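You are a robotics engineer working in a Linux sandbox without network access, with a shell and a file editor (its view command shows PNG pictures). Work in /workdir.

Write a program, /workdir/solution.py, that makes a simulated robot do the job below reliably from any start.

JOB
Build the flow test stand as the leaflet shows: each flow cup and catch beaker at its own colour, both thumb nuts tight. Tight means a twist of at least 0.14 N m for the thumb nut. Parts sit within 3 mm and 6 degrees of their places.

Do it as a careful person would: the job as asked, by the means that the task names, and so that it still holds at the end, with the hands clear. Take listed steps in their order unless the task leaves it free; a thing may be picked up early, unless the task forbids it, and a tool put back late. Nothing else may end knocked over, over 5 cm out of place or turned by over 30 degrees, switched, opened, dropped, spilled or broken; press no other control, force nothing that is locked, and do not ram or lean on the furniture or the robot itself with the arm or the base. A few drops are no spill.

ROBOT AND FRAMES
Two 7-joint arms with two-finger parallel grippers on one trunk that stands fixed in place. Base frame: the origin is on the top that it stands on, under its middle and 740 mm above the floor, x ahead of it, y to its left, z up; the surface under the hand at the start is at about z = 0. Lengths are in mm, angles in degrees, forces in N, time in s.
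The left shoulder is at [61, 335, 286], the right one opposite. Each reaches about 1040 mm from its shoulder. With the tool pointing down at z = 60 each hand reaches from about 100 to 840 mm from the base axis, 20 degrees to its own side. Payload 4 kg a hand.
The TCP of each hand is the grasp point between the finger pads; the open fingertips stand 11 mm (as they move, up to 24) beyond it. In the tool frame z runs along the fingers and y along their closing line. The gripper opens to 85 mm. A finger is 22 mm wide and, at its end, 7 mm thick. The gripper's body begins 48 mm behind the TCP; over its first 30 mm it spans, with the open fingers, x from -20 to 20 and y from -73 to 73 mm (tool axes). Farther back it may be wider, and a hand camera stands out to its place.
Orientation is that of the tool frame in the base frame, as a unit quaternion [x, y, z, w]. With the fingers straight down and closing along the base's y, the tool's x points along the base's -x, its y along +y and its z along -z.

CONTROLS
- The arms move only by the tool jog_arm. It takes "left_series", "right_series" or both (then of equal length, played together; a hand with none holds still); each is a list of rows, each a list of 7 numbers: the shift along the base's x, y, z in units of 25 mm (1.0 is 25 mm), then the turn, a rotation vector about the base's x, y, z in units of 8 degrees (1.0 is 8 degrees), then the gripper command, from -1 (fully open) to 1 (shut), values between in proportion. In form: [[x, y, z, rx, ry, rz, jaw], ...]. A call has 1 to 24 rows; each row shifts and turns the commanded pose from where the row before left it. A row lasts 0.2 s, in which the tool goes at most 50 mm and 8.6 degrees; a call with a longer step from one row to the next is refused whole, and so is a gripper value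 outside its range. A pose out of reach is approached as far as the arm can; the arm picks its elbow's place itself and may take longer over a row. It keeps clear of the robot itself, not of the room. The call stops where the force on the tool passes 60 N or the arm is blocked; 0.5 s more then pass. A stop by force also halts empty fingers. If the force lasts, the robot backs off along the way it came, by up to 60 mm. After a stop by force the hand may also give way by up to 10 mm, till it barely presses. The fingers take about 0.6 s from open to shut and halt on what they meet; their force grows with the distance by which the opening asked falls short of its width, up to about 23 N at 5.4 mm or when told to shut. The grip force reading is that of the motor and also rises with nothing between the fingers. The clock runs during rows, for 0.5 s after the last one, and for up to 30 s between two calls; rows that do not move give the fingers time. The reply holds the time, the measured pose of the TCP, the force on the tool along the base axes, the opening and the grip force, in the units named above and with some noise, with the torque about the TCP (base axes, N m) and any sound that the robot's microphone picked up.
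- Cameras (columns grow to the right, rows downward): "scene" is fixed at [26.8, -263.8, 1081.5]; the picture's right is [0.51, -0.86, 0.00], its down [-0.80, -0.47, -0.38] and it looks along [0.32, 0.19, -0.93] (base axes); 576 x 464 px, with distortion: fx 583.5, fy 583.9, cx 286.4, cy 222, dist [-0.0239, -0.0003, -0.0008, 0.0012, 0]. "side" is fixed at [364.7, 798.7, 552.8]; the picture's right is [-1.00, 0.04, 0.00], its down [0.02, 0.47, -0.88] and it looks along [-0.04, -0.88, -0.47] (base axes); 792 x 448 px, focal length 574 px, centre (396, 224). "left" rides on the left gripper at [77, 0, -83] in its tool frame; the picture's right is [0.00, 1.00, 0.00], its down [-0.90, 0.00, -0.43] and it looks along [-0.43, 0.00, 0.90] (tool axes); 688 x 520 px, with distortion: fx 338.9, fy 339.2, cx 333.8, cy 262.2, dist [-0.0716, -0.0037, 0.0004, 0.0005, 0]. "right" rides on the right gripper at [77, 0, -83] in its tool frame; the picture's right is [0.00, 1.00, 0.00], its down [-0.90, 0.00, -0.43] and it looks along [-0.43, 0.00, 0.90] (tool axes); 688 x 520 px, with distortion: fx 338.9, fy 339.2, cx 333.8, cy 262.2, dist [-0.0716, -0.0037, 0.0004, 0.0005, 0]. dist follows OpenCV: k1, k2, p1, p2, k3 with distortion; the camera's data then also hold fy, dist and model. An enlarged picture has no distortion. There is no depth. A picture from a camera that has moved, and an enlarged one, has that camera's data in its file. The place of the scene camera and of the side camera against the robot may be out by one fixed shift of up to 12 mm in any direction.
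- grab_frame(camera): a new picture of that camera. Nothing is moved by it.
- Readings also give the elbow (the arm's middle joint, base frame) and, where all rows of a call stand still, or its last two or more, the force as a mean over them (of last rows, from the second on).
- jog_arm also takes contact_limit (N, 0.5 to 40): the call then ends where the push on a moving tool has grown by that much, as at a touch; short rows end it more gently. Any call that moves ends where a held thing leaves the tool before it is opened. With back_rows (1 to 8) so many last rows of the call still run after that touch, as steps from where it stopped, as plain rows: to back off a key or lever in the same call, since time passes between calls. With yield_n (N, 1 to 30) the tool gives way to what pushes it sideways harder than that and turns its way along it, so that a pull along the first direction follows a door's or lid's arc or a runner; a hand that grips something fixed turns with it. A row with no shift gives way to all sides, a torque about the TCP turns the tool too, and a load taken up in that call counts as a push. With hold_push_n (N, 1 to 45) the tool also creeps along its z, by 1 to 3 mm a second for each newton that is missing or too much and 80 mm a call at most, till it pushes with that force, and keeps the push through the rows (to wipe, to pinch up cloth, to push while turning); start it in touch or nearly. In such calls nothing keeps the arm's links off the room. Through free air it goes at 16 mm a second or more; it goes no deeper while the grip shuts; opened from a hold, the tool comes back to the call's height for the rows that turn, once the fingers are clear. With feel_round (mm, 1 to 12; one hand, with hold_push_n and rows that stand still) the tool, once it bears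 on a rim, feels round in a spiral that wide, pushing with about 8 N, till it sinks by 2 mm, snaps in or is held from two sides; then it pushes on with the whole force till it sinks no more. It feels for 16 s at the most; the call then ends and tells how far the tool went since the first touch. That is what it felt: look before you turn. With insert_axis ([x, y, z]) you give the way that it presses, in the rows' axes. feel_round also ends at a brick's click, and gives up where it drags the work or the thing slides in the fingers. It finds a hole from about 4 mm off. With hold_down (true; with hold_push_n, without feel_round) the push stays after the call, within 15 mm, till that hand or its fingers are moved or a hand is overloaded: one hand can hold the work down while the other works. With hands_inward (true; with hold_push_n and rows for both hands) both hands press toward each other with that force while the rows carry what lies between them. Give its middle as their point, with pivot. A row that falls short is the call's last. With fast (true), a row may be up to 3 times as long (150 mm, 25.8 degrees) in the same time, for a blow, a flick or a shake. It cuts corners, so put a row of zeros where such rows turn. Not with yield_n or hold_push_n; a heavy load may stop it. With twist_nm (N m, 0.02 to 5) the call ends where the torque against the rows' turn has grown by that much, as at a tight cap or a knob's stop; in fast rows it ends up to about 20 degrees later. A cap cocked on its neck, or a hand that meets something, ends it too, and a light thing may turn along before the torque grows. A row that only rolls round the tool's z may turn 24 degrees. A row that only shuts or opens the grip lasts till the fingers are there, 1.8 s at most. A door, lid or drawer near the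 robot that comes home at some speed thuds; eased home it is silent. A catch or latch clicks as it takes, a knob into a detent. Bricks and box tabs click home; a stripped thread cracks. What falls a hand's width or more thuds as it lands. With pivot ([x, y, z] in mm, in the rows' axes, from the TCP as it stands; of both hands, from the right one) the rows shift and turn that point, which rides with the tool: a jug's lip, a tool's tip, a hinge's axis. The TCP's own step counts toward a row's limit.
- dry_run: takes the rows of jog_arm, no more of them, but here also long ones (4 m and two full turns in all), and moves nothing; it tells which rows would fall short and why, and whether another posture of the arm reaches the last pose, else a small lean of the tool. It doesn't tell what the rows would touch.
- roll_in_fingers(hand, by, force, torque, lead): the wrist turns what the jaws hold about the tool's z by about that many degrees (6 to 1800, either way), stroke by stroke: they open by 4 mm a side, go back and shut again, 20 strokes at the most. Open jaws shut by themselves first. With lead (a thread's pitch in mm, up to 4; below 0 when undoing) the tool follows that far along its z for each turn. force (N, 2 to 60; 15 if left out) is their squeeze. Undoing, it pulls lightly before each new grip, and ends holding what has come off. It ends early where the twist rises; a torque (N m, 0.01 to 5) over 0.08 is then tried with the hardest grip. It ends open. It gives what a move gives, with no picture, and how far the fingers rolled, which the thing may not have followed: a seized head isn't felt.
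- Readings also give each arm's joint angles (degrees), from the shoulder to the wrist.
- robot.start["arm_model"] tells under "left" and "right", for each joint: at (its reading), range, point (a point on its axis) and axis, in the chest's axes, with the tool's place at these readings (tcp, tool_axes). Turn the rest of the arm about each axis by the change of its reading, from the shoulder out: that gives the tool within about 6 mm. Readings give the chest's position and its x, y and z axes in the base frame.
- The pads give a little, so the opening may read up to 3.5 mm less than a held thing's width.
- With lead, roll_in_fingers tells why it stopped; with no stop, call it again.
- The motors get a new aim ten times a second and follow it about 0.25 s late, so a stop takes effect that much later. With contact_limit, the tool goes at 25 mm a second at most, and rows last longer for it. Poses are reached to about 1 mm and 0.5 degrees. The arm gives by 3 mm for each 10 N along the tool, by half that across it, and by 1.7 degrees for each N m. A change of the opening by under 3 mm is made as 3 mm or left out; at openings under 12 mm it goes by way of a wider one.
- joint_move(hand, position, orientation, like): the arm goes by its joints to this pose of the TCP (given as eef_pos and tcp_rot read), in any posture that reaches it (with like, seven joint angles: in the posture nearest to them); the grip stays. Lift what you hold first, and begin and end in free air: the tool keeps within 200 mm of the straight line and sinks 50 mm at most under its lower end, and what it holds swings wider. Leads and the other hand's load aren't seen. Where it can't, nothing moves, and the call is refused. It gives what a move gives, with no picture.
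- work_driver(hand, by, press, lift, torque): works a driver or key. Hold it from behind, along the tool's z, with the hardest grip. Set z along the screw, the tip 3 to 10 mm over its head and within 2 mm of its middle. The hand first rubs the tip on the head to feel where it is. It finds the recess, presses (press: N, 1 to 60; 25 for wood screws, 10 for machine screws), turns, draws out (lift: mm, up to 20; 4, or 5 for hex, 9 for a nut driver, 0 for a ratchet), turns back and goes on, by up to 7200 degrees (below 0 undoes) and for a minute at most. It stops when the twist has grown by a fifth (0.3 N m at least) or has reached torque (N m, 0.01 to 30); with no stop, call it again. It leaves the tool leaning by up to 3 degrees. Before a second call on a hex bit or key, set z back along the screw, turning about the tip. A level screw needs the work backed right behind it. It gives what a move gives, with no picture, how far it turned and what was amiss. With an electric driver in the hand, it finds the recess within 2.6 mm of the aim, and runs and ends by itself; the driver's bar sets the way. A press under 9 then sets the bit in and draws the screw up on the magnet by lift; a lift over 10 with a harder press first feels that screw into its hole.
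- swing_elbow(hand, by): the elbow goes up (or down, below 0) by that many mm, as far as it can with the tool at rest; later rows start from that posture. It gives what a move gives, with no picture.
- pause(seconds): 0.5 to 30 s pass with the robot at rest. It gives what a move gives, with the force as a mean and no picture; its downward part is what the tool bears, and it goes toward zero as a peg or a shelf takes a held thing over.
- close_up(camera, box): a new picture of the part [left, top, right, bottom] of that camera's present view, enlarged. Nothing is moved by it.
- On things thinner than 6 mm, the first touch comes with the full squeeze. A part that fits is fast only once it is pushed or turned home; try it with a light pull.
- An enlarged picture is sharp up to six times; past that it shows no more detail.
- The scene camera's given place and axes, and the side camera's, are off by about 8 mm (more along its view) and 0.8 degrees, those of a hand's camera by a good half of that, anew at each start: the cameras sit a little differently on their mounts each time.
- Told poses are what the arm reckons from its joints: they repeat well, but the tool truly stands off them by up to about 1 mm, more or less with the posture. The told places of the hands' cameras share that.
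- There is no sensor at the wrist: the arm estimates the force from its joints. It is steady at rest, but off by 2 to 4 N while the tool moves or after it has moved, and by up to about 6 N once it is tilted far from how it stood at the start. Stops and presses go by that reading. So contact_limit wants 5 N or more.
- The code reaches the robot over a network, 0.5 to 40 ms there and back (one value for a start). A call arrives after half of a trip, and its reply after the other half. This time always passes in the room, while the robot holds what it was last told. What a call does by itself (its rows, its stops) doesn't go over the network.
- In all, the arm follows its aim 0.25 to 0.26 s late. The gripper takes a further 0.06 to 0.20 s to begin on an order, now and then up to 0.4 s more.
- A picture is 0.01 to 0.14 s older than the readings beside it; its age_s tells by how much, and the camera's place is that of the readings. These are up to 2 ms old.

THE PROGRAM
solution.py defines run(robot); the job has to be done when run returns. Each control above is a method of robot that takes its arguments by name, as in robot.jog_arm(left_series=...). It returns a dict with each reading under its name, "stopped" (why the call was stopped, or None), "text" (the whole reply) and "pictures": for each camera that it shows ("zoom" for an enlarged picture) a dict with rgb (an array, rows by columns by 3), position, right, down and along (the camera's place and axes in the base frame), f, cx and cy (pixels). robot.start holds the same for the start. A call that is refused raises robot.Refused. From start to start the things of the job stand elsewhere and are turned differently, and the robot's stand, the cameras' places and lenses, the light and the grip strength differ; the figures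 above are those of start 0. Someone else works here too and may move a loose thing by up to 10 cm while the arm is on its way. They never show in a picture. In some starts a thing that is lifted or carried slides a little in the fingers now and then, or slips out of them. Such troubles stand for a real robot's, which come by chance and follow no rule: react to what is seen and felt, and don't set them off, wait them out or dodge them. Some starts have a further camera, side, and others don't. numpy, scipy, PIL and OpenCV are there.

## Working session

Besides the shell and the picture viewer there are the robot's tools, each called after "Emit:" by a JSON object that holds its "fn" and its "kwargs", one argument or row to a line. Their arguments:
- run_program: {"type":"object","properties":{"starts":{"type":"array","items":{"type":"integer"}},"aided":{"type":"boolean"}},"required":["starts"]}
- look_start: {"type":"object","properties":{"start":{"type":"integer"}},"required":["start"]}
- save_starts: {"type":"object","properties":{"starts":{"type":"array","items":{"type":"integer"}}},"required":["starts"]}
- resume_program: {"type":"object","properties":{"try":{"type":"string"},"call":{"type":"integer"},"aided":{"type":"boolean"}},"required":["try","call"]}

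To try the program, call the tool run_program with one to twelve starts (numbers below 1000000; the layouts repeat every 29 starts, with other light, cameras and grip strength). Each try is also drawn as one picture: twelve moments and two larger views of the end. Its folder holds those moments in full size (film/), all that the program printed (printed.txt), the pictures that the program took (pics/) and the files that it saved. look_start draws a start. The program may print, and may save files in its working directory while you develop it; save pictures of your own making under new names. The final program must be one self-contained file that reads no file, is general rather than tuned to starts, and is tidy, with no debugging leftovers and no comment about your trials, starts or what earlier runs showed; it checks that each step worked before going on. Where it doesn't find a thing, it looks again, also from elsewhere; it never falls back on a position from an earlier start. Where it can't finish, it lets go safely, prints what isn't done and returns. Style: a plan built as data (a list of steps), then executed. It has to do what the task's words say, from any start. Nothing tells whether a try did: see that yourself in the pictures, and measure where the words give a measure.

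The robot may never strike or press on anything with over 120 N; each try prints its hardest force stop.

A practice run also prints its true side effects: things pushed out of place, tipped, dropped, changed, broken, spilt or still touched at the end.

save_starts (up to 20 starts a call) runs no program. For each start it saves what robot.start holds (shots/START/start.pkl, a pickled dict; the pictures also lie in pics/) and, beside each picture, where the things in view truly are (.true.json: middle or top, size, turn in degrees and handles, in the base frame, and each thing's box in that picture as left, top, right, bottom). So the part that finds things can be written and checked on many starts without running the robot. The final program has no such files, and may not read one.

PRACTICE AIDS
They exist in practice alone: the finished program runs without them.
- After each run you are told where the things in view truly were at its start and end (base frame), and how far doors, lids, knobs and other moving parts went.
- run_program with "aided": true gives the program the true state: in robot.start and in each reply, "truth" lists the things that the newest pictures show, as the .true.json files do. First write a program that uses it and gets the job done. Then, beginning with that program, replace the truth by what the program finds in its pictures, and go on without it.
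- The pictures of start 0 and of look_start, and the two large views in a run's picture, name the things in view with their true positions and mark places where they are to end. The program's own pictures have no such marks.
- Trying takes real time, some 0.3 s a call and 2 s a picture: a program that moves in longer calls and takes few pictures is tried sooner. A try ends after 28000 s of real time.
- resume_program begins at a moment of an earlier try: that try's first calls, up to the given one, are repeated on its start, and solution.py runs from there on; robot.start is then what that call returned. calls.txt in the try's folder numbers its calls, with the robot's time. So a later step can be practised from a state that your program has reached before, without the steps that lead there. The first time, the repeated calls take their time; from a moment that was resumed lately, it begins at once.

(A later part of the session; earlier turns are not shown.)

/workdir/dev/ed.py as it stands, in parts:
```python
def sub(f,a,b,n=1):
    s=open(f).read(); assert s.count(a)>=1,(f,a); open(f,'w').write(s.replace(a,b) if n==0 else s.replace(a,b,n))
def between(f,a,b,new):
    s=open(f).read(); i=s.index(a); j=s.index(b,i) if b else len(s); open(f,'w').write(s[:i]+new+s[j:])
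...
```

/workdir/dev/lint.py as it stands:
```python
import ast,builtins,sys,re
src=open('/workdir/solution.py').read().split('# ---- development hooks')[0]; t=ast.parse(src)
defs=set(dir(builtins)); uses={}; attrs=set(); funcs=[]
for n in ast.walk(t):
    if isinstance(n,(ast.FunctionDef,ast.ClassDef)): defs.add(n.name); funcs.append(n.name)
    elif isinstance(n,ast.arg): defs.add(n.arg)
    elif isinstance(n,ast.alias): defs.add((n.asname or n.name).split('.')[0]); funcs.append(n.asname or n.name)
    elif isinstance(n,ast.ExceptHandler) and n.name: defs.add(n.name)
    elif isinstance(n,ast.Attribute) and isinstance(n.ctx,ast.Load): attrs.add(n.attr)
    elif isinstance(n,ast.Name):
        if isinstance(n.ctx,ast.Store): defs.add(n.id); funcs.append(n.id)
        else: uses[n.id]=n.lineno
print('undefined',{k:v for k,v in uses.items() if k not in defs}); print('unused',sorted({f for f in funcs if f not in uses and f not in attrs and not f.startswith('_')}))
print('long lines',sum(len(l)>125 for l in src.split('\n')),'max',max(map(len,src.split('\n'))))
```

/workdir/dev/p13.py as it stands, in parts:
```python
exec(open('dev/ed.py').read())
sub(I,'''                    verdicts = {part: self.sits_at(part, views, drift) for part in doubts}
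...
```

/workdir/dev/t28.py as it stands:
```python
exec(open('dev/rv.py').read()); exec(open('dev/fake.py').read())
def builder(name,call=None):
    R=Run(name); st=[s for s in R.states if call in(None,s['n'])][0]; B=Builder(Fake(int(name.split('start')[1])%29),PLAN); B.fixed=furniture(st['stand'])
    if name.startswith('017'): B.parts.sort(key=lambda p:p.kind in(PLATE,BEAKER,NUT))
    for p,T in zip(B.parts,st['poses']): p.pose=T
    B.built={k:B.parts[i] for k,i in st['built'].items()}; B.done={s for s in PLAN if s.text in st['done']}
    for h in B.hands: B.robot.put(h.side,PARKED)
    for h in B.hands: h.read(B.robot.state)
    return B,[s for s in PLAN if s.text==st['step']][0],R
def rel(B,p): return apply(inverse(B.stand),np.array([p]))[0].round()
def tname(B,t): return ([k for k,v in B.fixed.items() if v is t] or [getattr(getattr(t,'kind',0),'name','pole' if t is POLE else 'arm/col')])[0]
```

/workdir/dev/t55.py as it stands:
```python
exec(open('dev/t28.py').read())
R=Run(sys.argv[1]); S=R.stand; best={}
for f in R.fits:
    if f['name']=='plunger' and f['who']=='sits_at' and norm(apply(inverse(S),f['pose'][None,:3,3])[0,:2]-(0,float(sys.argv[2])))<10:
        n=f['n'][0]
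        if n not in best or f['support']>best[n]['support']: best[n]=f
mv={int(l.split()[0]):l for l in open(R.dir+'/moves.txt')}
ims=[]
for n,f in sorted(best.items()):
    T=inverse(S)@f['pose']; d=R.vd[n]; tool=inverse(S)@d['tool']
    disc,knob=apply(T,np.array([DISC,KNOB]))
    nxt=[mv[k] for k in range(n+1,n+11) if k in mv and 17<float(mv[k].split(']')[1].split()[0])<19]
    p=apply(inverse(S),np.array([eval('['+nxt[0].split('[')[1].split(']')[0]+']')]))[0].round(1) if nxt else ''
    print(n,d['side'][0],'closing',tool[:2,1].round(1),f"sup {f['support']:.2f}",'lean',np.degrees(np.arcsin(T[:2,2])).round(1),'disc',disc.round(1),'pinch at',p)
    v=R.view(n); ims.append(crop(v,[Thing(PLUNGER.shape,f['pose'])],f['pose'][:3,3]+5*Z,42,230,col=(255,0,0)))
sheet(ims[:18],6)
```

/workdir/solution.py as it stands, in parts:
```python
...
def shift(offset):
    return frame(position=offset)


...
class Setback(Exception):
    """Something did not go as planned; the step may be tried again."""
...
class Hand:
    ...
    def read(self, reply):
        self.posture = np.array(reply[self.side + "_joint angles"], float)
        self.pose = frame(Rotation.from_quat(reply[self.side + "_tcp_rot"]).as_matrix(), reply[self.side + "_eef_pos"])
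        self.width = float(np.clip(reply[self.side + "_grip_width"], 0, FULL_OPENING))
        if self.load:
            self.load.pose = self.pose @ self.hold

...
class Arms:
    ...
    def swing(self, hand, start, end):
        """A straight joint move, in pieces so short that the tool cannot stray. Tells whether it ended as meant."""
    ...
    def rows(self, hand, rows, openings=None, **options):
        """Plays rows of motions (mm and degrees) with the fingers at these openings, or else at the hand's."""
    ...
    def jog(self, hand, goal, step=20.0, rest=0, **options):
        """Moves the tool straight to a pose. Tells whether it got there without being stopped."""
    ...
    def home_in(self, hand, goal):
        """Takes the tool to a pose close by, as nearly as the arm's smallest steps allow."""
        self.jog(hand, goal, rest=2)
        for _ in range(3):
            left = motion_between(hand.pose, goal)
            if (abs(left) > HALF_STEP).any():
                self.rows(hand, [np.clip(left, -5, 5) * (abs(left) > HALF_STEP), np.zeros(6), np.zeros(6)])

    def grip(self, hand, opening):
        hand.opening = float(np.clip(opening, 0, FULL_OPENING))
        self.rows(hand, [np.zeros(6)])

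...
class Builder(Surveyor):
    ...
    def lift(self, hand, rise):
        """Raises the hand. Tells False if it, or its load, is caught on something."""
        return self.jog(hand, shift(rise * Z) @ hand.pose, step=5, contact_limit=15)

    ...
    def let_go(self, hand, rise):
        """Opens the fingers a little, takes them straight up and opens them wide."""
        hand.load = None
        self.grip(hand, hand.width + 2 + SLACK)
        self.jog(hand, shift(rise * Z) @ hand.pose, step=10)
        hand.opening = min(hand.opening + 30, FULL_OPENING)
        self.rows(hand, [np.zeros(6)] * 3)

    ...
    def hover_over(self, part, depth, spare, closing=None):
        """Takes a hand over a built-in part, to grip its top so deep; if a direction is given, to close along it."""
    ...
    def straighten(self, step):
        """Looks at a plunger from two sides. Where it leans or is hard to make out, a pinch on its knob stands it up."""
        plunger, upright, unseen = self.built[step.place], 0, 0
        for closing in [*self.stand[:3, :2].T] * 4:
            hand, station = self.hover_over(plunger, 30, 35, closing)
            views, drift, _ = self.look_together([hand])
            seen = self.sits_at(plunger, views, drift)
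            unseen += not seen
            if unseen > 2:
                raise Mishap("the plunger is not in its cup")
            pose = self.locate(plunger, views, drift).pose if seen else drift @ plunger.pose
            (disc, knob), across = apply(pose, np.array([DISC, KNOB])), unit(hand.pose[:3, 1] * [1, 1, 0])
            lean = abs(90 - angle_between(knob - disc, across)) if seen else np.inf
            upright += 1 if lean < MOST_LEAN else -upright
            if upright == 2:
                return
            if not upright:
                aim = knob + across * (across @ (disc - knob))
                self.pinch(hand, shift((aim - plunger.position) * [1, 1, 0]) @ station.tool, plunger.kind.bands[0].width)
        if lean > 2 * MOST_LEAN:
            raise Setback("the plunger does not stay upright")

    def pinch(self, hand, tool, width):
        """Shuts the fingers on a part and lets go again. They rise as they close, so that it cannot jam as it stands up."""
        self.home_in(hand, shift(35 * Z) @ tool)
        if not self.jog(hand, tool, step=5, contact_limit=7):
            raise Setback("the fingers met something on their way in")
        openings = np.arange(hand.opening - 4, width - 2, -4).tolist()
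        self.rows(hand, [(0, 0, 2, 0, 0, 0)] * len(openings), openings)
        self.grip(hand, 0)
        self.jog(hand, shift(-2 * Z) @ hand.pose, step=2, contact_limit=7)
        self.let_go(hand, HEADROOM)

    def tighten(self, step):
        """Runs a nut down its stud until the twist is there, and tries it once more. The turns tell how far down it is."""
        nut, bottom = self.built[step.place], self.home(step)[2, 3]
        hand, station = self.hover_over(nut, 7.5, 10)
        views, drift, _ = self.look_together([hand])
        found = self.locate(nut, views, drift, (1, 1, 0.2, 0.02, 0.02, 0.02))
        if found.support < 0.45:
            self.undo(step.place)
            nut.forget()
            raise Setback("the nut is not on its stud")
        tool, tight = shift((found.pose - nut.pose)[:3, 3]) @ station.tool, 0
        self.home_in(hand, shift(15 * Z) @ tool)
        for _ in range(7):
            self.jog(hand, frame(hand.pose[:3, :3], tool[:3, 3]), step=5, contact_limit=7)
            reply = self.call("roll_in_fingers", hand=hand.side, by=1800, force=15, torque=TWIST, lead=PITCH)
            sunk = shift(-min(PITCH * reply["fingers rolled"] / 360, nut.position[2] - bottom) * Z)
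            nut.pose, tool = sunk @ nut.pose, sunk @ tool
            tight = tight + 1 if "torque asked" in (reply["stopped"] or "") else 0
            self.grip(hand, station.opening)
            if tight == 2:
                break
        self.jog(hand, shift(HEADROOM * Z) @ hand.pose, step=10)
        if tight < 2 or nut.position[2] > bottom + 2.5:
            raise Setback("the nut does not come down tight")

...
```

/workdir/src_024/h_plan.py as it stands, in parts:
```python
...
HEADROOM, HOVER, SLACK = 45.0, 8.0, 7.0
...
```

```bash
cd /workdir && cp -r src src_025 && cat > /tmp/e1.py <<'EOF'
exec(open('dev/ed.py').read())
between(I,'    def pinch(self, hand, tool, width):','    def tighten(self, step):','''    def pinch(self, hand, tool, width):
        """Shuts the fingers on a part and sets it down again. They rise as they close, so that it is free to swing."""
        self.home_in(hand, shift(40 * Z) @ tool)
        if not self.jog(hand, tool, step=5, contact_limit=7):
            raise Setback("the fingers met something on their way in")
        self.home_in(hand, tool)
        openings = np.arange(hand.opening - 4, width - 2, -4).tolist()
        self.rows(hand, [(0, 0, 2, 0, 0, 0)] * len(openings), openings)
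        self.grip(hand, 0)
        self.lift(hand, 3)
        self.jog(hand, shift(-6 * Z) @ hand.pose, step=2, contact_limit=7)
        self.let_go(hand, HEADROOM)

''')
sub(I,'self.hover_over(plunger, 30, 35, closing)','self.hover_over(plunger, 35, 35, closing)')
EOF
cat dev/ed.py; python3 /tmp/e1.py && python3 build.py dev/hook.py && grep -n "def pinch" -A16 solution.py | head -20; cat dev/resume.txt; grep -n "HEADROOM\b" src/h_plan.py | head
```

```text
def sub(f,a,b,n=1):
    s=open(f).read(); assert s.count(a)>=1,(f,a); open(f,'w').write(s.replace(a,b) if n==0 else s.replace(a,b,n))
def between(f,a,b,new):
    s=open(f).read(); i=s.index(a); j=s.index(b,i) if b else len(s); open(f,'w').write(s[:i]+new+s[j:])
A,B,C,D,E,F,G,H,I=sorted(__import__('glob').glob('/workdir/src/[a-i]_*.py')); HOOK='/workdir/dev/hook.py'
2207:    def pinch(self, hand, tool, width):
2208-        """Shuts the fingers on a part and sets it down again. They rise as they close, so that it is free to swing."""
2209-        self.home_in(hand, shift(40 * Z) @ tool)
2210-        if not self.jog(hand, tool, step=5, contact_limit=7):
2211-            raise Setback("the fingers met something on their way in")
2212-        self.home_in(hand, tool)
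2213-        openings = np.arange(hand.opening - 4, width - 2, -4).tolist()
2214-        self.rows(hand, [(0, 0, 2, 0, 0, 0)] * len(openings), openings)
2215-        self.grip(hand, 0)
2216-        self.lift(hand, 3)
2217-        self.jog(hand, shift(-6 * Z) @ hand.pose, step=2, contact_limit=7)
2218-        self.let_go(hand, HEADROOM)
2219-
2220-    def tighten(self, step):
2221-        """Runs a nut down its stud until the twist is there, and tries it once more. The turns tell how far down it is."""
2222-        nut, bottom = self.built[step.place], self.home(step)[2, 3]
2223-        hand, station = self.hover_over(nut, 7.5, 10)
024_start153 1394
12:HEADROOM, HOVER, SLACK = 45.0, 8.0, 7.0
64:    up = (part.kind.entry + HEADROOM + 10) * Z
140:        way = np.array([(kind.entry + HEADROOM) * Z])
228:            way, entry = np.array([slide, slide + HEADROOM * Z]), 2 * HEADROOM * Z
```

Emit:
{"fn": "resume_program", "kwargs": {
  "try": "runs/024_start153",
  "call": 1394
}}

```text
start 153: the program ran to its end; ended at 3467 s after 141 calls; force stops 0; side effects: none; picture: runs/026_start153/film.png
truly, at the start (base frame, mm): stand leg middle [409.0, -416.0, 66.0], turned 54.0 degrees; stand leg middle [515.0, -385.0, 66.0], turned -99.0 degrees; cup bridge middle [493.0, 10.0, 23.0], turned -90.0 degrees; catch beaker middle [433.0, -242.0, 30.0], turned 158.0 degrees; flow cup middle [290.0, 304.0, 37.0], turned 99.0 degrees; cup plunger middle [206.0, 154.0, 22.0], turned -123.0 degrees; catch beaker middle [130.0, -86.0, 21.0], turned -37.0 degrees; flow cup middle [487.0, 245.0, 39.0], turned -90.0 degrees; cup plunger middle [162.0, 163.0, 37.0], turned 96.0 degrees; catch beaker middle [509.0, -244.0, 30.0], turned 10.0 degrees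; flow cup middle [178.0, 243.0, 28.0], turned -147.0 degrees; cup plunger middle [349.0, 504.0, 15.0], turned 100.0 degrees; catch beaker middle [335.0, -225.0, 30.0], turned -90.0 degrees; flow cup middle [411.0, 245.0, 39.0], turned -90.0 degrees; cup plunger middle [513.0, 375.0, 24.0], turned 39.0 degrees; ruled plate middle [373.0, -380.0, 44.0], turned 0.0 degrees
truly, at the end (base frame, mm): stand leg middle [348.0, -132.0, 80.0], turned 89.0 degrees; stand leg middle [348.0, 152.0, 80.0], turned -91.0 degrees; cup bridge middle [348.0, 11.0, 119.0], turned -90.0 degrees; catch beaker middle [348.0, 97.0, 44.0], turned -152.0 degrees; flow cup middle [348.0, 97.0, 121.0], turned 61.0 degrees; cup plunger middle [348.0, -78.0, 146.0], turned -147.0 degrees; catch beaker middle [348.0, 39.0, 44.0], turned -148.0 degrees; flow cup middle [348.0, 39.0, 121.0], turned -120.0 degrees; cup plunger middle [349.0, 97.0, 146.0], turned 67.0 degrees; catch beaker middle [348.0, -19.0, 44.0], turned 29.0 degrees; flow cup middle [347.0, -20.0, 121.0], turned 179.0 degrees; cup plunger middle [348.0, 39.0, 146.0], turned 2.0 degrees; catch beaker middle [349.0, -77.0, 44.0], turned -124.0 degrees; flow cup middle [349.0, -77.0, 121.0], turned -149.0 degrees; cup plunger middle [347.0, -20.0, 146.0], turned 120.0 degrees; ruled plate middle [393.0, 10.0, 58.0], turned 90.0 degrees
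The stand is built.
```

```bash
cd /workdir && python3 dev/t55.py 026_start153 -87; grep -c PINCHED runs/026_start153/log.txt; grep -E "STEP|PINCH|STOP|PRINT" runs/026_start153/log.txt | cut -c1-150
```

```text
1400 r closing [ 1.  -0.3] sup 0.88 lean [-8.9 25.1] disc [ -0.1 -86.6 140.9] pinch at [  2.2 -75.5 192. ]
1416 r closing [-0. -1.] sup 0.86 lean [ 3.1 27. ] disc [  0.5 -86.7 141. ] pinch at [  2.1 -87.  191.9]
1431 r closing [ 1.  -0.3] sup 0.82 lean [2.7 2.9] disc [  0.5 -87.5 143.4] pinch at 
1435 r closing [ 0. -1.] sup 0.78 lean [1.7 3.9] disc [  0.9 -87.  142.9] pinch at [  1.7 -86.3 192.1]
1453 r closing [ 1.  -0.3] sup 0.91 lean [0.7 1. ] disc [ -0.1 -87.7 144. ] pinch at 
1457 r closing [ 0. -1.] sup 0.73 lean [1.7 1.9] disc [  0.2 -88.  142.9] pinch at 
1525 r closing [-0.4 -0.7] sup 0.82 lean [0.3 2.3] disc [  0.1 -86.6 142.6] pinch at 
3
[1395 3246s] ==== STEP plunger upright in the blue cup rss 148 cpu 1
[1412 3272s] PINCHED right
[1427 3296s] PINCHED right
[1449 3328s] PINCHED right
[1457 3341s] ==== STEP sand timer into the right front ring rss 152 cpu 6
[1492 3392s] ==== STEP level into the left front ring rss 164 cpu 10
[1520 3440s] ==== STEP last look at the whole stand rss 165 cpu 15
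[1535 3467s] PRINT The stand is built.
```

```bash
cd /workdir && python3 dev/lint.py; cp -r src src_027; cat dev/sm.sh
```

```text
undefined {}
unused ['run', 'total']
long lines 0 max 125
#!/bin/bash
# sm.sh RUNPREFIX : setbacks and unusual events per start
for d in /workdir/runs/$1_start*; do echo "## $(basename $d) $(grep -c STEP $d/log.txt) steps; $(tail -1 $d/log.txt | cut -c1-60)"; grep -E 'PRINT|REFUSED|Error|RELAY|left the tool' $d/log.txt | sed -E 's/stopped in row [0-9]+ \((left|right) hand\): //; s/; the commanded pose is now the measured one//; s/ +/ /g; s/PRINT //; s/ (w|slant) [0-9].* to / to /' | cut -c1-${2:-120} | head -${3:-14}; done
```

Emit:
{"fn": "run_program", "kwargs": {
  "starts": [167,168,169,170,171,172,173]
}}

```text
start 167: the program ran to its end; ended at 2048 s after 959 calls; force stops 0; side effects: none; picture: runs/027_start167/film.png
truly, at the start (base frame, mm): stand leg middle [393.0, -405.0, 66.0], turned -90.0 degrees; stand leg middle [507.0, -471.0, 66.0], turned -84.0 degrees; cup bridge middle [493.0, -90.0, 23.0], turned -90.0 degrees; catch beaker middle [411.0, -356.0, 30.0], turned -90.0 degrees; flow cup middle [335.0, 145.0, 39.0], turned -90.0 degrees; cup plunger middle [299.0, 331.0, 24.0], turned 100.0 degrees; catch beaker middle [256.0, -348.0, 30.0], turned -165.0 degrees; flow cup middle [487.0, 145.0, 39.0], turned -90.0 degrees; cup plunger middle [190.0, 253.0, 37.0], turned 26.0 degrees; catch beaker middle [487.0, -325.0, 30.0], turned -90.0 degrees; flow cup middle [182.0, 172.0, 22.0], turned 90.0 degrees; cup plunger middle [372.0, 227.0, 24.0], turned -163.0 degrees; catch beaker middle [323.0, -353.0, 30.0], turned -121.0 degrees; flow cup middle [411.0, 145.0, 39.0], turned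 -90.0 degrees; cup plunger middle [368.0, 280.0, 24.0], turned -109.0 degrees; ruled plate middle [373.0, -480.0, 44.0], turned 0.0 degrees
truly, at the end (base frame, mm): stand leg middle [348.0, -232.0, 80.0], turned -91.0 degrees; stand leg middle [348.0, 52.0, 80.0], turned -91.0 degrees; cup bridge middle [348.0, -89.0, 119.0], turned -90.0 degrees; catch beaker middle [349.0, -3.0, 44.0], turned -2.0 degrees; flow cup middle [349.0, -2.0, 121.0], turned -100.0 degrees; cup plunger middle [349.0, -61.0, 146.0], turned -60.0 degrees; catch beaker middle [348.0, -61.0, 44.0], turned -132.0 degrees; flow cup middle [349.0, -60.0, 121.0], turned -83.0 degrees; cup plunger middle [348.0, -2.0, 146.0], turned 0.0 degrees; catch beaker middle [348.0, -119.0, 44.0], turned -113.0 degrees; flow cup middle [349.0, -119.0, 121.0], turned 94.0 degrees; cup plunger middle [350.0, -177.0, 146.0], turned 61.0 degrees; catch beaker middle [349.0, -177.0, 44.0], turned -32.0 degrees; flow cup middle [350.0, -177.0, 121.0], turned -125.0 degrees; cup plunger middle [350.0, -119.0, 146.0], turned -156.0 degrees; ruled plate middle [393.0, -90.0, 58.0], turned 90.0 degrees
plunger into the orange cup: the plunger slipped out of the fingers
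plunger into the blue cup: the plunger slipped out of the fingers
plunger upright in the blue cup: the plunger does not stay upright
The stand is built.

start 168: the program ran to its end; ended at 1638 s after 702 calls; force stops 0; side effects: none; picture: runs/027_start168/film.png
truly, at the start (base frame, mm): stand leg middle [445.0, -378.0, 66.0], turned 98.0 degrees; stand leg middle [612.0, -457.0, 20.0], turned 95.0 degrees; cup bridge middle [493.0, -90.0, 23.0], turned -90.0 degrees; catch beaker middle [411.0, -325.0, 30.0], turned -90.0 degrees; flow cup middle [335.0, 145.0, 39.0], turned -90.0 degrees; cup plunger middle [172.0, 134.0, 37.0], turned -80.0 degrees; catch beaker middle [245.0, -344.0, 30.0], turned -17.0 degrees; flow cup middle [487.0, 145.0, 39.0], turned -90.0 degrees; cup plunger middle [188.0, 72.0, 37.0], turned 95.0 degrees; catch beaker middle [516.0, -345.0, 30.0], turned 7.0 degrees; flow cup middle [259.0, 145.0, 39.0], turned -90.0 degrees; cup plunger middle [550.0, 203.0, 37.0], turned 147.0 degrees; catch beaker middle [335.0, -325.0, 30.0], turned -90.0 degrees; flow cup middle [384.0, 190.0, 31.0], turned 92.0 degrees; cup plunger middle [387.0, 357.0, 37.0], turned 15.0 degrees; ruled plate middle [373.0, -480.0, 44.0], turned 0.0 degrees
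truly, at the end (base frame, mm): stand leg middle [348.0, 52.0, 80.0], turned 90.0 degrees; stand leg middle [348.0, -231.0, 80.0], turned -90.0 degrees; cup bridge middle [348.0, -90.0, 119.0], turned -90.0 degrees; catch beaker middle [349.0, -2.0, 44.0], turned -44.0 degrees; flow cup middle [348.0, -2.0, 121.0], turned -100.0 degrees; cup plunger middle [349.0, -61.0, 146.0], turned -113.0 degrees; catch beaker middle [348.0, -60.0, 44.0], turned 0.0 degrees; flow cup middle [348.0, -61.0, 121.0], turned -89.0 degrees; cup plunger middle [347.0, -3.0, 146.0], turned 72.0 degrees; catch beaker middle [348.0, -118.0, 44.0], turned 83.0 degrees; flow cup middle [347.0, -118.0, 121.0], turned -126.0 degrees; cup plunger middle [348.0, -119.0, 146.0], turned 111.0 degrees; catch beaker middle [347.0, -177.0, 44.0], turned 8.0 degrees; flow cup middle [349.0, -177.0, 121.0], turned 123.0 degrees; cup plunger middle [349.0, -177.0, 146.0], turned -52.0 degrees; ruled plate middle [393.0, -89.0, 58.0], turned 90.0 degrees
The stand is built.

start 169: the program ran to its end; ended at 1937 s after 824 calls; force stops 0; side effects: none; picture: runs/027_start169/film.png
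truly, at the start (base frame, mm): stand leg middle [539.0, -362.0, 66.0], turned -44.0 degrees; stand leg middle [483.0, -305.0, 66.0], turned -90.0 degrees; cup bridge middle [493.0, 10.0, 23.0], turned -90.0 degrees; catch beaker middle [426.0, -227.0, 30.0], turned 26.0 degrees; flow cup middle [335.0, 245.0, 39.0], turned -90.0 degrees; cup plunger middle [186.0, 186.0, 37.0], turned -142.0 degrees; catch beaker middle [158.0, -185.0, 18.0], turned -96.0 degrees; flow cup middle [487.0, 245.0, 39.0], turned -90.0 degrees; cup plunger middle [310.0, 353.0, 24.0], turned -19.0 degrees; catch beaker middle [487.0, -225.0, 30.0], turned -90.0 degrees; flow cup middle [259.0, 245.0, 39.0], turned -90.0 degrees; cup plunger middle [367.0, 455.0, 22.0], turned 168.0 degrees; catch beaker middle [335.0, -225.0, 30.0], turned -90.0 degrees; flow cup middle [411.0, 245.0, 39.0], turned -90.0 degrees; cup plunger middle [451.0, 306.0, 24.0], turned 151.0 degrees; ruled plate middle [373.0, -380.0, 44.0], turned 0.0 degrees
truly, at the end (base frame, mm): stand leg middle [348.0, -132.0, 80.0], turned -91.0 degrees; stand leg middle [348.0, 152.0, 80.0], turned -90.0 degrees; cup bridge middle [348.0, 10.0, 119.0], turned -90.0 degrees; catch beaker middle [348.0, 98.0, 44.0], turned 106.0 degrees; flow cup middle [348.0, 97.0, 121.0], turned -104.0 degrees; cup plunger middle [348.0, 97.0, 146.0], turned -159.0 degrees; catch beaker middle [348.0, 39.0, 44.0], turned 48.0 degrees; flow cup middle [348.0, 38.0, 121.0], turned -111.0 degrees; cup plunger middle [348.0, -19.0, 146.0], turned -145.0 degrees; catch beaker middle [349.0, -18.0, 44.0], turned -93.0 degrees; flow cup middle [349.0, -19.0, 121.0], turned -119.0 degrees; cup plunger middle [348.0, 38.0, 146.0], turned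 151.0 degrees; catch beaker middle [348.0, -77.0, 44.0], turned -62.0 degrees; flow cup middle [348.0, -76.0, 121.0], turned -110.0 degrees; cup plunger middle [347.0, -76.0, 146.0], turned -130.0 degrees; ruled plate middle [393.0, 10.0, 58.0], turned 90.0 degrees
purple beaker into its ring: the catch beaker slipped out of the fingers
The stand is built.

start 170: the program ran to its end; ended at 2205 s after 947 calls; force stops 0; side effects: none; picture: runs/027_start170/film.png
truly, at the start (base frame, mm): stand leg middle [379.0, -419.0, 66.0], turned 18.0 degrees; stand leg middle [472.0, -417.0, 66.0], turned 120.0 degrees; cup bridge middle [493.0, 10.0, 23.0], turned -90.0 degrees; catch beaker middle [411.0, -225.0, 30.0], turned -90.0 degrees; flow cup middle [335.0, 245.0, 39.0], turned -90.0 degrees; cup plunger middle [253.0, 401.0, 24.0], turned -15.0 degrees; catch beaker middle [240.0, -226.0, 30.0], turned 90.0 degrees; flow cup middle [487.0, 245.0, 39.0], turned -90.0 degrees; cup plunger middle [151.0, 178.0, 37.0], turned 131.0 degrees; catch beaker middle [498.0, -261.0, 30.0], turned -68.0 degrees; flow cup middle [259.0, 245.0, 39.0], turned -90.0 degrees; cup plunger middle [416.0, 361.0, 24.0], turned -92.0 degrees; catch beaker middle [335.0, -225.0, 30.0], turned -90.0 degrees; flow cup middle [411.0, 245.0, 39.0], turned -90.0 degrees; cup plunger middle [448.0, 458.0, 37.0], turned -20.0 degrees; ruled plate middle [373.0, -380.0, 44.0], turned 0.0 degrees
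truly, at the end (base frame, mm): stand leg middle [348.0, -132.0, 80.0], turned 90.0 degrees; stand leg middle [348.0, 152.0, 80.0], turned -90.0 degrees; cup bridge middle [348.0, 10.0, 119.0], turned -90.0 degrees; catch beaker middle [348.0, 97.0, 44.0], turned -68.0 degrees; flow cup middle [348.0, 97.0, 121.0], turned -93.0 degrees; cup plunger middle [349.0, 38.0, 146.0], turned -145.0 degrees; catch beaker middle [348.0, 39.0, 44.0], turned 94.0 degrees; flow cup middle [349.0, 38.0, 121.0], turned -87.0 degrees; cup plunger middle [348.0, 98.0, 146.0], turned 91.0 degrees; catch beaker middle [348.0, -19.0, 44.0], turned -69.0 degrees; flow cup middle [347.0, -19.0, 121.0], turned -115.0 degrees; cup plunger middle [348.0, -77.0, 146.0], turned -120.0 degrees; catch beaker middle [348.0, -77.0, 44.0], turned -20.0 degrees; flow cup middle [348.0, -77.0, 121.0], turned -107.0 degrees; cup plunger middle [347.0, -19.0, 146.0], turned -135.0 degrees; ruled plate middle [393.0, 11.0, 58.0], turned 90.0 degrees
bridge onto the studs: the bridge slipped out of the fingers
plunger into the green cup: the plunger slipped out of the fingers
The stand is built.

start 171: the program ran to its end; ended at 2334 s after 1008 calls; force stops 0; side effects: none; picture: runs/027_start171/film.png
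truly, at the start (base frame, mm): stand leg middle [407.0, -417.0, 66.0], turned 176.0 degrees; stand leg middle [509.0, -345.0, 66.0], turned 94.0 degrees; cup bridge middle [493.0, 10.0, 23.0], turned -90.0 degrees; catch beaker middle [400.0, -255.0, 30.0], turned 5.0 degrees; flow cup middle [335.0, 245.0, 39.0], turned -90.0 degrees; cup plunger middle [254.0, 213.0, 49.0], turned 138.0 degrees; catch beaker middle [150.0, -137.0, 21.0], turned -166.0 degrees; flow cup middle [487.0, 245.0, 39.0], turned -90.0 degrees; cup plunger middle [191.0, 112.0, 37.0], turned -9.0 degrees; catch beaker middle [498.0, -247.0, 30.0], turned 84.0 degrees; flow cup middle [181.0, 238.0, 28.0], turned 156.0 degrees; cup plunger middle [465.0, 380.0, 24.0], turned 23.0 degrees; catch beaker middle [335.0, -225.0, 30.0], turned -90.0 degrees; flow cup middle [411.0, 245.0, 39.0], turned -90.0 degrees; cup plunger middle [399.0, 361.0, 24.0], turned 72.0 degrees; ruled plate middle [373.0, -380.0, 44.0], turned 0.0 degrees
truly, at the end (base frame, mm): stand leg middle [348.0, 152.0, 80.0], turned -91.0 degrees; stand leg middle [349.0, -132.0, 80.0], turned 89.0 degrees; cup bridge middle [349.0, 11.0, 119.0], turned -90.0 degrees; catch beaker middle [349.0, 97.0, 44.0], turned 45.0 degrees; flow cup middle [349.0, 97.0, 121.0], turned -104.0 degrees; cup plunger middle [349.0, 98.0, 146.0], turned -162.0 degrees; catch beaker middle [348.0, 39.0, 44.0], turned -80.0 degrees; flow cup middle [349.0, 40.0, 121.0], turned -125.0 degrees; cup plunger middle [349.0, 40.0, 146.0], turned 175.0 degrees; catch beaker middle [349.0, -19.0, 44.0], turned 136.0 degrees; flow cup middle [348.0, -19.0, 121.0], turned 93.0 degrees; cup plunger middle [348.0, -19.0, 146.0], turned 117.0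 degrees; catch beaker middle [348.0, -77.0, 44.0], turned -123.0 degrees; flow cup middle [349.0, -78.0, 121.0], turned -107.0 degrees; cup plunger middle [349.0, -78.0, 146.0], turned 177.0 degrees; ruled plate middle [393.0, 10.0, 58.0], turned 90.0 degrees
plunger into the purple cup: the plunger is not where it was
sand timer into the right front ring: the sand timer cannot be made out in the fingers
The stand is built.

start 172: the program ran to its end; ended at 1860 s after 828 calls; force stops 0; side effects: none; picture: runs/027_start172/film.png
truly, at the start (base frame, mm): stand leg middle [369.0, -469.0, 66.0], turned 28.0 degrees; stand leg middle [363.0, -333.0, 66.0], turned -52.0 degrees; cup bridge middle [493.0, -40.0, 23.0], turned -90.0 degrees; catch beaker middle [411.0, -275.0, 30.0], turned -90.0 degrees; flow cup middle [335.0, 195.0, 39.0], turned -90.0 degrees; cup plunger middle [222.0, 283.0, 24.0], turned -33.0 degrees; catch beaker middle [252.0, -313.0, 30.0], turned 20.0 degrees; flow cup middle [487.0, 195.0, 39.0], turned -90.0 degrees; cup plunger middle [263.0, 373.0, 24.0], turned -10.0 degrees; catch beaker middle [471.0, -311.0, 30.0], turned 77.0 degrees; flow cup middle [259.0, 195.0, 39.0], turned -90.0 degrees; cup plunger middle [357.0, 367.0, 24.0], turned -12.0 degrees; catch beaker middle [317.0, -268.0, 30.0], turned -87.0 degrees; flow cup middle [411.0, 195.0, 39.0], turned -90.0 degrees; cup plunger middle [540.0, 350.0, 24.0], turned -40.0 degrees; ruled plate middle [373.0, -430.0, 44.0], turned 0.0 degrees
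truly, at the end (base frame, mm): stand leg middle [348.0, 102.0, 80.0], turned 90.0 degrees; stand leg middle [348.0, -182.0, 80.0], turned -90.0 degrees; cup bridge middle [349.0, -40.0, 119.0], turned -90.0 degrees; catch beaker middle [348.0, 47.0, 44.0], turned -162.0 degrees; flow cup middle [349.0, 46.0, 121.0], turned -93.0 degrees; cup plunger middle [349.0, -70.0, 146.0], turned -150.0 degrees; catch beaker middle [348.0, -12.0, 44.0], turned -6.0 degrees; flow cup middle [349.0, -11.0, 121.0], turned -133.0 degrees; cup plunger middle [350.0, -127.0, 146.0], turned -120.0 degrees; catch beaker middle [349.0, -69.0, 44.0], turned 102.0 degrees; flow cup middle [349.0, -69.0, 121.0], turned -159.0 degrees; cup plunger middle [349.0, -11.0, 146.0], turned -150.0 degrees; catch beaker middle [348.0, -127.0, 44.0], turned -120.0 degrees; flow cup middle [350.0, -127.0, 121.0], turned -139.0 degrees; cup plunger middle [349.0, 47.0, 146.0], turned -135.0 degrees; ruled plate middle [393.0, -40.0, 58.0], turned 90.0 degrees
The stand is built.

start 173: the program ran to its end; ended at 2081 s after 884 calls; force stops 0; side effects: none; picture: runs/027_start173/film.png
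truly, at the start (base frame, mm): stand leg middle [339.0, -416.0, 66.0], turned -31.0 degrees; stand leg middle [524.0, -358.0, 66.0], turned 167.0 degrees; cup bridge middle [493.0, 10.0, 23.0], turned -90.0 degrees; catch beaker middle [406.0, -238.0, 30.0], turned 122.0 degrees; flow cup middle [335.0, 245.0, 39.0], turned -90.0 degrees; cup plunger middle [287.0, 315.0, 24.0], turned -14.0 degrees; catch beaker middle [126.0, -84.0, 21.0], turned 82.0 degrees; flow cup middle [487.0, 245.0, 39.0], turned -90.0 degrees; cup plunger middle [191.0, 220.0, 37.0], turned -167.0 degrees; catch beaker middle [487.0, -225.0, 30.0], turned -90.0 degrees; flow cup middle [172.0, 316.0, 22.0], turned -68.0 degrees; cup plunger middle [463.0, 374.0, 24.0], turned -52.0 degrees; catch beaker middle [303.0, -201.0, 30.0], turned -80.0 degrees; flow cup middle [411.0, 245.0, 39.0], turned -90.0 degrees; cup plunger middle [533.0, 388.0, 22.0], turned 104.0 degrees; ruled plate middle [373.0, -380.0, 44.0], turned 0.0 degrees
truly, at the end (base frame, mm): stand leg middle [348.0, -132.0, 80.0], turned 89.0 degrees; stand leg middle [348.0, 152.0, 80.0], turned -90.0 degrees; cup bridge middle [348.0, 10.0, 119.0], turned -90.0 degrees; catch beaker middle [348.0, 97.0, 44.0], turned -179.0 degrees; flow cup middle [349.0, 98.0, 121.0], turned -103.0 degrees; cup plunger middle [347.0, 39.0, 146.0], turned -150.0 degrees; catch beaker middle [348.0, 39.0, 44.0], turned 165.0 degrees; flow cup middle [348.0, 38.0, 121.0], turned -116.0 degrees; cup plunger middle [349.0, 99.0, 146.0], turned 170.0 degrees; catch beaker middle [348.0, -18.0, 44.0], turned -59.0 degrees; flow cup middle [348.0, -18.0, 121.0], turned -97.0 degrees; cup plunger middle [348.0, -19.0, 146.0], turned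 -9.0 degrees; catch beaker middle [349.0, -77.0, 44.0], turned -110.0 degrees; flow cup middle [348.0, -77.0, 121.0], turned -87.0 degrees; cup plunger middle [348.0, -77.0, 146.0], turned -58.0 degrees; ruled plate middle [393.0, 10.0, 58.0], turned 90.0 degrees
plunger into the blue cup: the plunger slipped out of the fingers
The stand is built.
```

```bash
cd /workdir && bash dev/sm.sh 027 150 20; ls runs/027_start167 | grep -v '^c[0-9]' | head -30; ls runs/027_start167/film
```

```text
## 027_start167 30 steps; [959 2048s] CPU 181.604516301
[546 1352s] jog_arm STOP the held thing left the tool [-0.3, -0.3, -0.6] [-10.2 380. 74.2]
[546 1352s] plunger into the orange cup: the plunger slipped out of the fingers
[625 1503s] joint_move STOP stopped (left hand): the held thing left the tool [-0.5, 2.6, -1.3] [ 62.8 86.1 263.9]
[625 1503s] plunger into the blue cup: the plunger slipped out of the fingers
[794 1781s] plunger upright in the blue cup: the plunger does not stay upright
[959 2048s] The stand is built.
## 027_start168 27 steps; [701 1638s] CPU 141.946399383
[222 444s] plan 14.5s right RELAY cost 5.6 at [ 265.5 -367.8 20.3] tilt 90 to [ 140. -472.8 32.2]
[636 1532s] REFUSED joint_move it found no way there; nothing moved
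[701 1638s] The stand is built.
## 027_start169 28 steps; [822 1937s] CPU 308.743993921
[113 258s] jog_arm STOP the held thing left the tool [0.4, 0.6, -0.8] [ 77.1 -237.3 82. ]
[113 258s] purple beaker into its ring: the catch beaker slipped out of the fingers
[548 1379s] plan 17.1s left RELAY cost 8.1 at [-37.8 343.8 24.4] tilt 99 to [ 23.8 389.5 40.4]
[668 1596s] plan 76.8s left RELAY cost 9.0 at [103.2 294.8 24.7] tilt 98 to [-107.2 -280. 40.7]
[701 1688s] REFUSED joint_move it found no way there; nothing moved
[724 1728s] plan 52.0s left RELAY cost 8.5 at [232.9 270.7 13. ] tilt 90 to [140. 29.7 40.8]
[761 1842s] REFUSED joint_move it found no way there; nothing moved
[822 1937s] The stand is built.
## 027_start170 29 steps; [947 2205s] CPU 249.154782401
[71 160s] plan 3.7s right RELAY cost 0.8 at [ 30.2 -429.8 66.2] tilt 0 to [ 20. -500. 96.2]
[278 527s] joint_move STOP stopped (right hand): the held thing left the tool [0.1, 0.8, -0.3] [ 22.3 4.3 189.4]
[278 527s] bridge onto the studs: the bridge slipped out of the fingers
[638 1593s] joint_move STOP stopped (left hand): the held thing left the tool [0.1, 0.6, -0.9] [116.9 386.8 187.5]
[638 1593s] plunger into the green cup: the plunger slipped out of the fingers
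[747 1792s] plan 27.8s left RELAY cost 8.2 at [106.9 364.6 24.7] tilt 101 to [ 80. 527.2 31.7]
[801 1918s] plan 35.6s left RELAY cost 8.0 at [ 68.3 351.5 24.7] tilt 99 to [ 40.8 480.8 29.8]
[947 2205s] The stand is built.
## 027_start171 29 steps; [1008 2334s] CPU 398.513328634
[523 1320s] plunger into the purple cup: the plunger is not where it was
[580 1446s] plan 37.1s left RELAY cost 7.7 at [-169.2 -126.4 15.6] tilt 99 to [-206.6 -186.6 31.9]
[608 1544s] plan 36.6s left RELAY cost 7.3 at [-205.7 -177.5 11.1] tilt 103 to [-200.2 -100.2 30.4]
[816 1934s] plan 40.8s right RELAY cost 7.9 at [ 50.3 351.1 24.5] tilt 98 to [-202.4 127.8 31. ]
[904 2122s] plan 56.6s left RELAY cost 7.3 at [233.1 348. 13.1] tilt 90 to [140. 2.3 37.6]
[922 2184s] sand timer into the right front ring: the sand timer cannot be made out in the fingers
[1008 2334s] The stand is built.
## 027_start172 27 steps; [828 1860s] CPU 208.253523384
[774 1733s] plan 36.8s left RELAY cost 15.6 at [-137.6 393. 17. ] tilt 180 to [-60. 419. 36.8]
[828 1860s] The stand is built.
## 027_start173 28 steps; [884 2081s] CPU 379.781117409
[641 1489s] plan 57.6s left RELAY cost 8.0 at [113.4 362.6 25.6] tilt 102 to [140. 36.9 35.4]
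[660 1554s] plan 41.0s left RELAY cost 6.5 at [142.4 43. 19.2] tilt 104 to [140. -15.2 40.1]
[713 1682s] plan 39.2s left RELAY cost 8.8 at [184.7 376.1 24.1] tilt 106 to [140. 62.2 39.6]
[719 1726s] plan 31.0s left RELAY cost 9.2 at [184.7 375.9 23.9] tilt 113 to [140. 39. 46.4]
[729 1773s] joint_move STOP stopped (left hand): the held thing left the tool [-1.2, 0.0, 0.0] [165.9 328.3 143.2]
[729 1773s] plunger into the blue cup: the plunger slipped out of the fingers
[751 1814s] plan 27.4s left RELAY cost 6.5 at [220.9 405.9 15.8] tilt 98 to [ 83.4 496.6 31.1]
[884 2081s] The stand is built.
calls.txt
film
film.png
finds.pkl
fits.pkl
log.txt
moves.txt
pics
printed.txt
solution.py
start.pkl
states.pkl
views.pkl
00_0s.png
01_46s.png
02_107s.png
03_151s.png
04_259s.png
05_403s.png
06_554s.png
07_1054s.png
08_1243s.png
09_1458s.png
10_1795s.png
11_2048s.png
```

```bash
cd /workdir && python3 dev/t55.py 027_start167 -87; grep -n -E "STEP plunger|PINCH|PRINT|STOP|SOUND" runs/027_start167/log.txt | cut -c1-170 | tail -60
```

```text
669 r closing [-0.7 -0.7] sup 0.76 lean [-2.   0.5] disc [ -1.  -85.9 142.6] pinch at [ -0.2 -85.9 192.5]
673 r closing [-1.  -0.3] sup 0.85 lean [-4.   2.8] disc [  0.7 -87.5 142.9] pinch at [ -0.2 -85.9 192.5]
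688 r closing [ 0. -1.] sup 0.79 lean [-3.7  3.2] disc [  1.2 -86.4 142.9] pinch at [ -1.  -86.8 193.3]
704 r closing [-1.  -0.3] sup 0.85 lean [-4.5  3.4] disc [  0.7 -87.8 142.7] pinch at [  0.1 -85.8 191.8]
720 r closing [ 0. -1.] sup 0.80 lean [-4.8  5.4] disc [  1.8 -86.5 141.5] pinch at [ -1.5 -86.7 192.7]
735 r closing [-1.  -0.3] sup 0.88 lean [-4.8  3.6] disc [  1.  -88.2 142.8] pinch at [  0.4 -85.6 192.6]
749 r closing [ 0. -1.] sup 0.80 lean [-4.8  6.4] disc [  2.  -86.8 141.8] pinch at [ -0.8 -87.1 191.9]
766 r closing [-1.  -0.3] sup 0.88 lean [-4.9  3.3] disc [  1.2 -88.4 142.7] pinch at [  1.  -86.  192.2]
784 r closing [ 0. -1.] sup 0.80 lean [-2.8  5.3] disc [  1.6 -87.1 142. ] pinch at [  0.1 -87.1 192.3]
798 r closing [-1.  -0.3] sup 0.90 lean [-4.3  3.8] disc [  0.9 -88.4 142.8] pinch at [  0.1 -85.5 192.3]
814 r closing [ 0. -1.] sup 0.79 lean [-2.3  4.3] disc [  2.1 -87.5 142.9] pinch at [  1.  -87.3 192. ]
829 r closing [-1.  -0.3] sup 0.89 lean [-4.5  3.6] disc [  1.1 -88.4 142.7] pinch at [  0.3 -86.  192.5]
843 r closing [ 0. -1.] sup 0.78 lean [-4.9  5.8] disc [  2.4 -87.3 141.9] pinch at [ -0.3 -87.5 192.7]
861 r closing [ 1.  -0.3] sup 0.80 lean [-6.6  2.2] disc [  1.2 -87.3 142.6] pinch at [  0.9 -87.1 192.3]
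877 r closing [ 0. -1.] sup 0.80 lean [0.8 0.6] disc [  0.9 -88.  142.2] pinch at 
881 r closing [ 1.  -0.3] sup 0.85 lean [-0.5  0.8] disc [  1.7 -87.6 143.7] pinch at 
949 r closing [-0.4 -0.7] sup 0.90 lean [ 1.7 -1.3] disc [ -1.1 -86.2 141.9] pinch at 
86:[167 345s] jog_arm STOP stopped in row 8 (right hand): the force on the tool changed by as much as was asked; the commanded pose now l [-1.4, -0.1, 2.3] [ -0.1 -29.5  
301:[432 1123s] jog_arm STOP stopped in row 20 (right hand): the force on the tool changed by as much as was asked; the commanded pose now  [-3.0, 1.6, 0.5] [  5.3 -34.8 
332:[459 1164s] ==== STEP plunger into the purple cup rss 248 cpu 96
354:[481 1214s] ==== STEP plunger upright in the purple cup rss 248 cpu 107
361:[489 1223s] ==== STEP plunger into the green cup rss 248 cpu 107
384:[518 1284s] ==== STEP plunger upright in the green cup rss 248 cpu 120
391:[527 1298s] ==== STEP plunger into the orange cup rss 248 cpu 120
412:[546 1352s] jog_arm STOP stopped in row 7 (right hand): the held thing left the tool; the commanded pose is now the measured one [-0.3, -0.3, -0.6] [-10.2 380.   74.2
413:[546 1352s] PRINT plunger into the orange cup: the plunger slipped out of the fingers
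434:[551 1363s] ==== STEP plunger into the orange cup rss 248 cpu 137
457:[597 1453s] ==== STEP plunger upright in the orange cup rss 248 cpu 145
464:[606 1466s] ==== STEP plunger into the blue cup rss 248 cpu 145
468:[625 1503s] joint_move STOP stopped (left hand): the held thing left the tool; the commanded pose is now the measured one [-0.5, 2.6, -1.3] [ 62.8  86.1 263.9]
469:[625 1503s] SOUND ['heard: thud']
470:[625 1503s] PRINT plunger into the blue cup: the plunger slipped out of the fingers
493:[631 1513s] ==== STEP plunger into the blue cup rss 248 cpu 148
520:[669 1592s] ==== STEP plunger upright in the blue cup rss 248 cpu 156
524:[681 1610s] jog_arm STOP stopped in row 4 (right hand): the force on the tool changed by as much as was asked; the commanded pose now l [-0.5, -0.5, 0.4] [  0.2 -86. 
525:[684 1614s] PINCHED right
529:[697 1633s] jog_arm STOP stopped in row 4 (right hand): the force on the tool changed by as much as was asked; the commanded pose now l [-0.5, 1.3, 1.7] [ -0.8 -86.6 
530:[700 1637s] PINCHED right
534:[713 1657s] jog_arm STOP stopped in row 4 (right hand): the force on the tool changed by as much as was asked; the commanded pose now l [0.1, 2.4, -0.2] [  0.5 -85.5 
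535:[716 1661s] PINCHED right
547:[728 1681s] jog_arm STOP stopped in row 4 (right hand): the force on the tool changed by as much as was asked; the commanded pose now l [1.0, 0.5, 0.8] [ -1.4 -87.2 1
548:[731 1685s] PINCHED right
552:[742 1702s] jog_arm STOP stopped in row 4 (right hand): the force on the tool changed by as much as was asked; the commanded pose now l [-0.1, -0.1, 1.4] [  0.8 -85.5
553:[745 1706s] PINCHED right
565:[759 1729s] jog_arm STOP stopped in row 4 (right hand): the force on the tool changed by as much as was asked; the commanded pose now l [-0.1, 0.8, 0.9] [ -0.6 -86.8 
566:[762 1733s] PINCHED right
570:[777 1754s] jog_arm STOP stopped in row 4 (right hand): the force on the tool changed by as much as was asked; the commanded pose now l [-0.5, 0.5, 0.9] [  1.1 -85.6 
571:[780 1759s] PINCHED right
581:[791 1777s] jog_arm STOP stopped in row 4 (right hand): the force on the tool changed by as much as was asked; the commanded pose now l [0.7, 1.7, 1.2] [ -0.  -87.3 1
582:[794 1781s] PINCHED right
583:[794 1781s] PRINT plunger upright in the blue cup: the plunger does not stay upright
584:[794 1781s] ==== STEP plunger upright in the blue cup rss 248 cpu 163
588:[807 1801s] jog_arm STOP stopped in row 4 (right hand): the force on the tool changed by as much as was asked; the commanded pose now l [0.9, 0.0, 0.0] [  0.2 -85.4 1
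589:[810 1805s] PINCHED right
593:[822 1824s] jog_arm STOP stopped in row 4 (right hand): the force on the tool changed by as much as was asked; the commanded pose now l [-0.3, 1.1, 0.6] [  1.  -87.2 
594:[825 1828s] PINCHED right
598:[836 1845s] jog_arm STOP stopped in row 4 (right hand): the force on the tool changed by as much as was asked; the commanded pose now l [0.5, 0.8, 1.3] [  0.6 -86.  1
599:[839 1849s] PINCHED right
609:[854 1872s] jog_arm STOP stopped in row 4 (right hand): the force on the tool changed by as much as was asked; the commanded pose now l [-0.9, 0.8, 1.5] [ -0.2 -87.5 
610:[857 1876s] PINCHED right
618:[870 1898s] jog_arm STOP stopped in row 4 (right hand): the force on the tool changed by as much as was asked; the commanded pose now l [-0.8, 1.7, 2.6] [  0.7 -87.  
619:[873 1902s] PINCHED right
709:[959 2048s] PRINT The stand is built.
```

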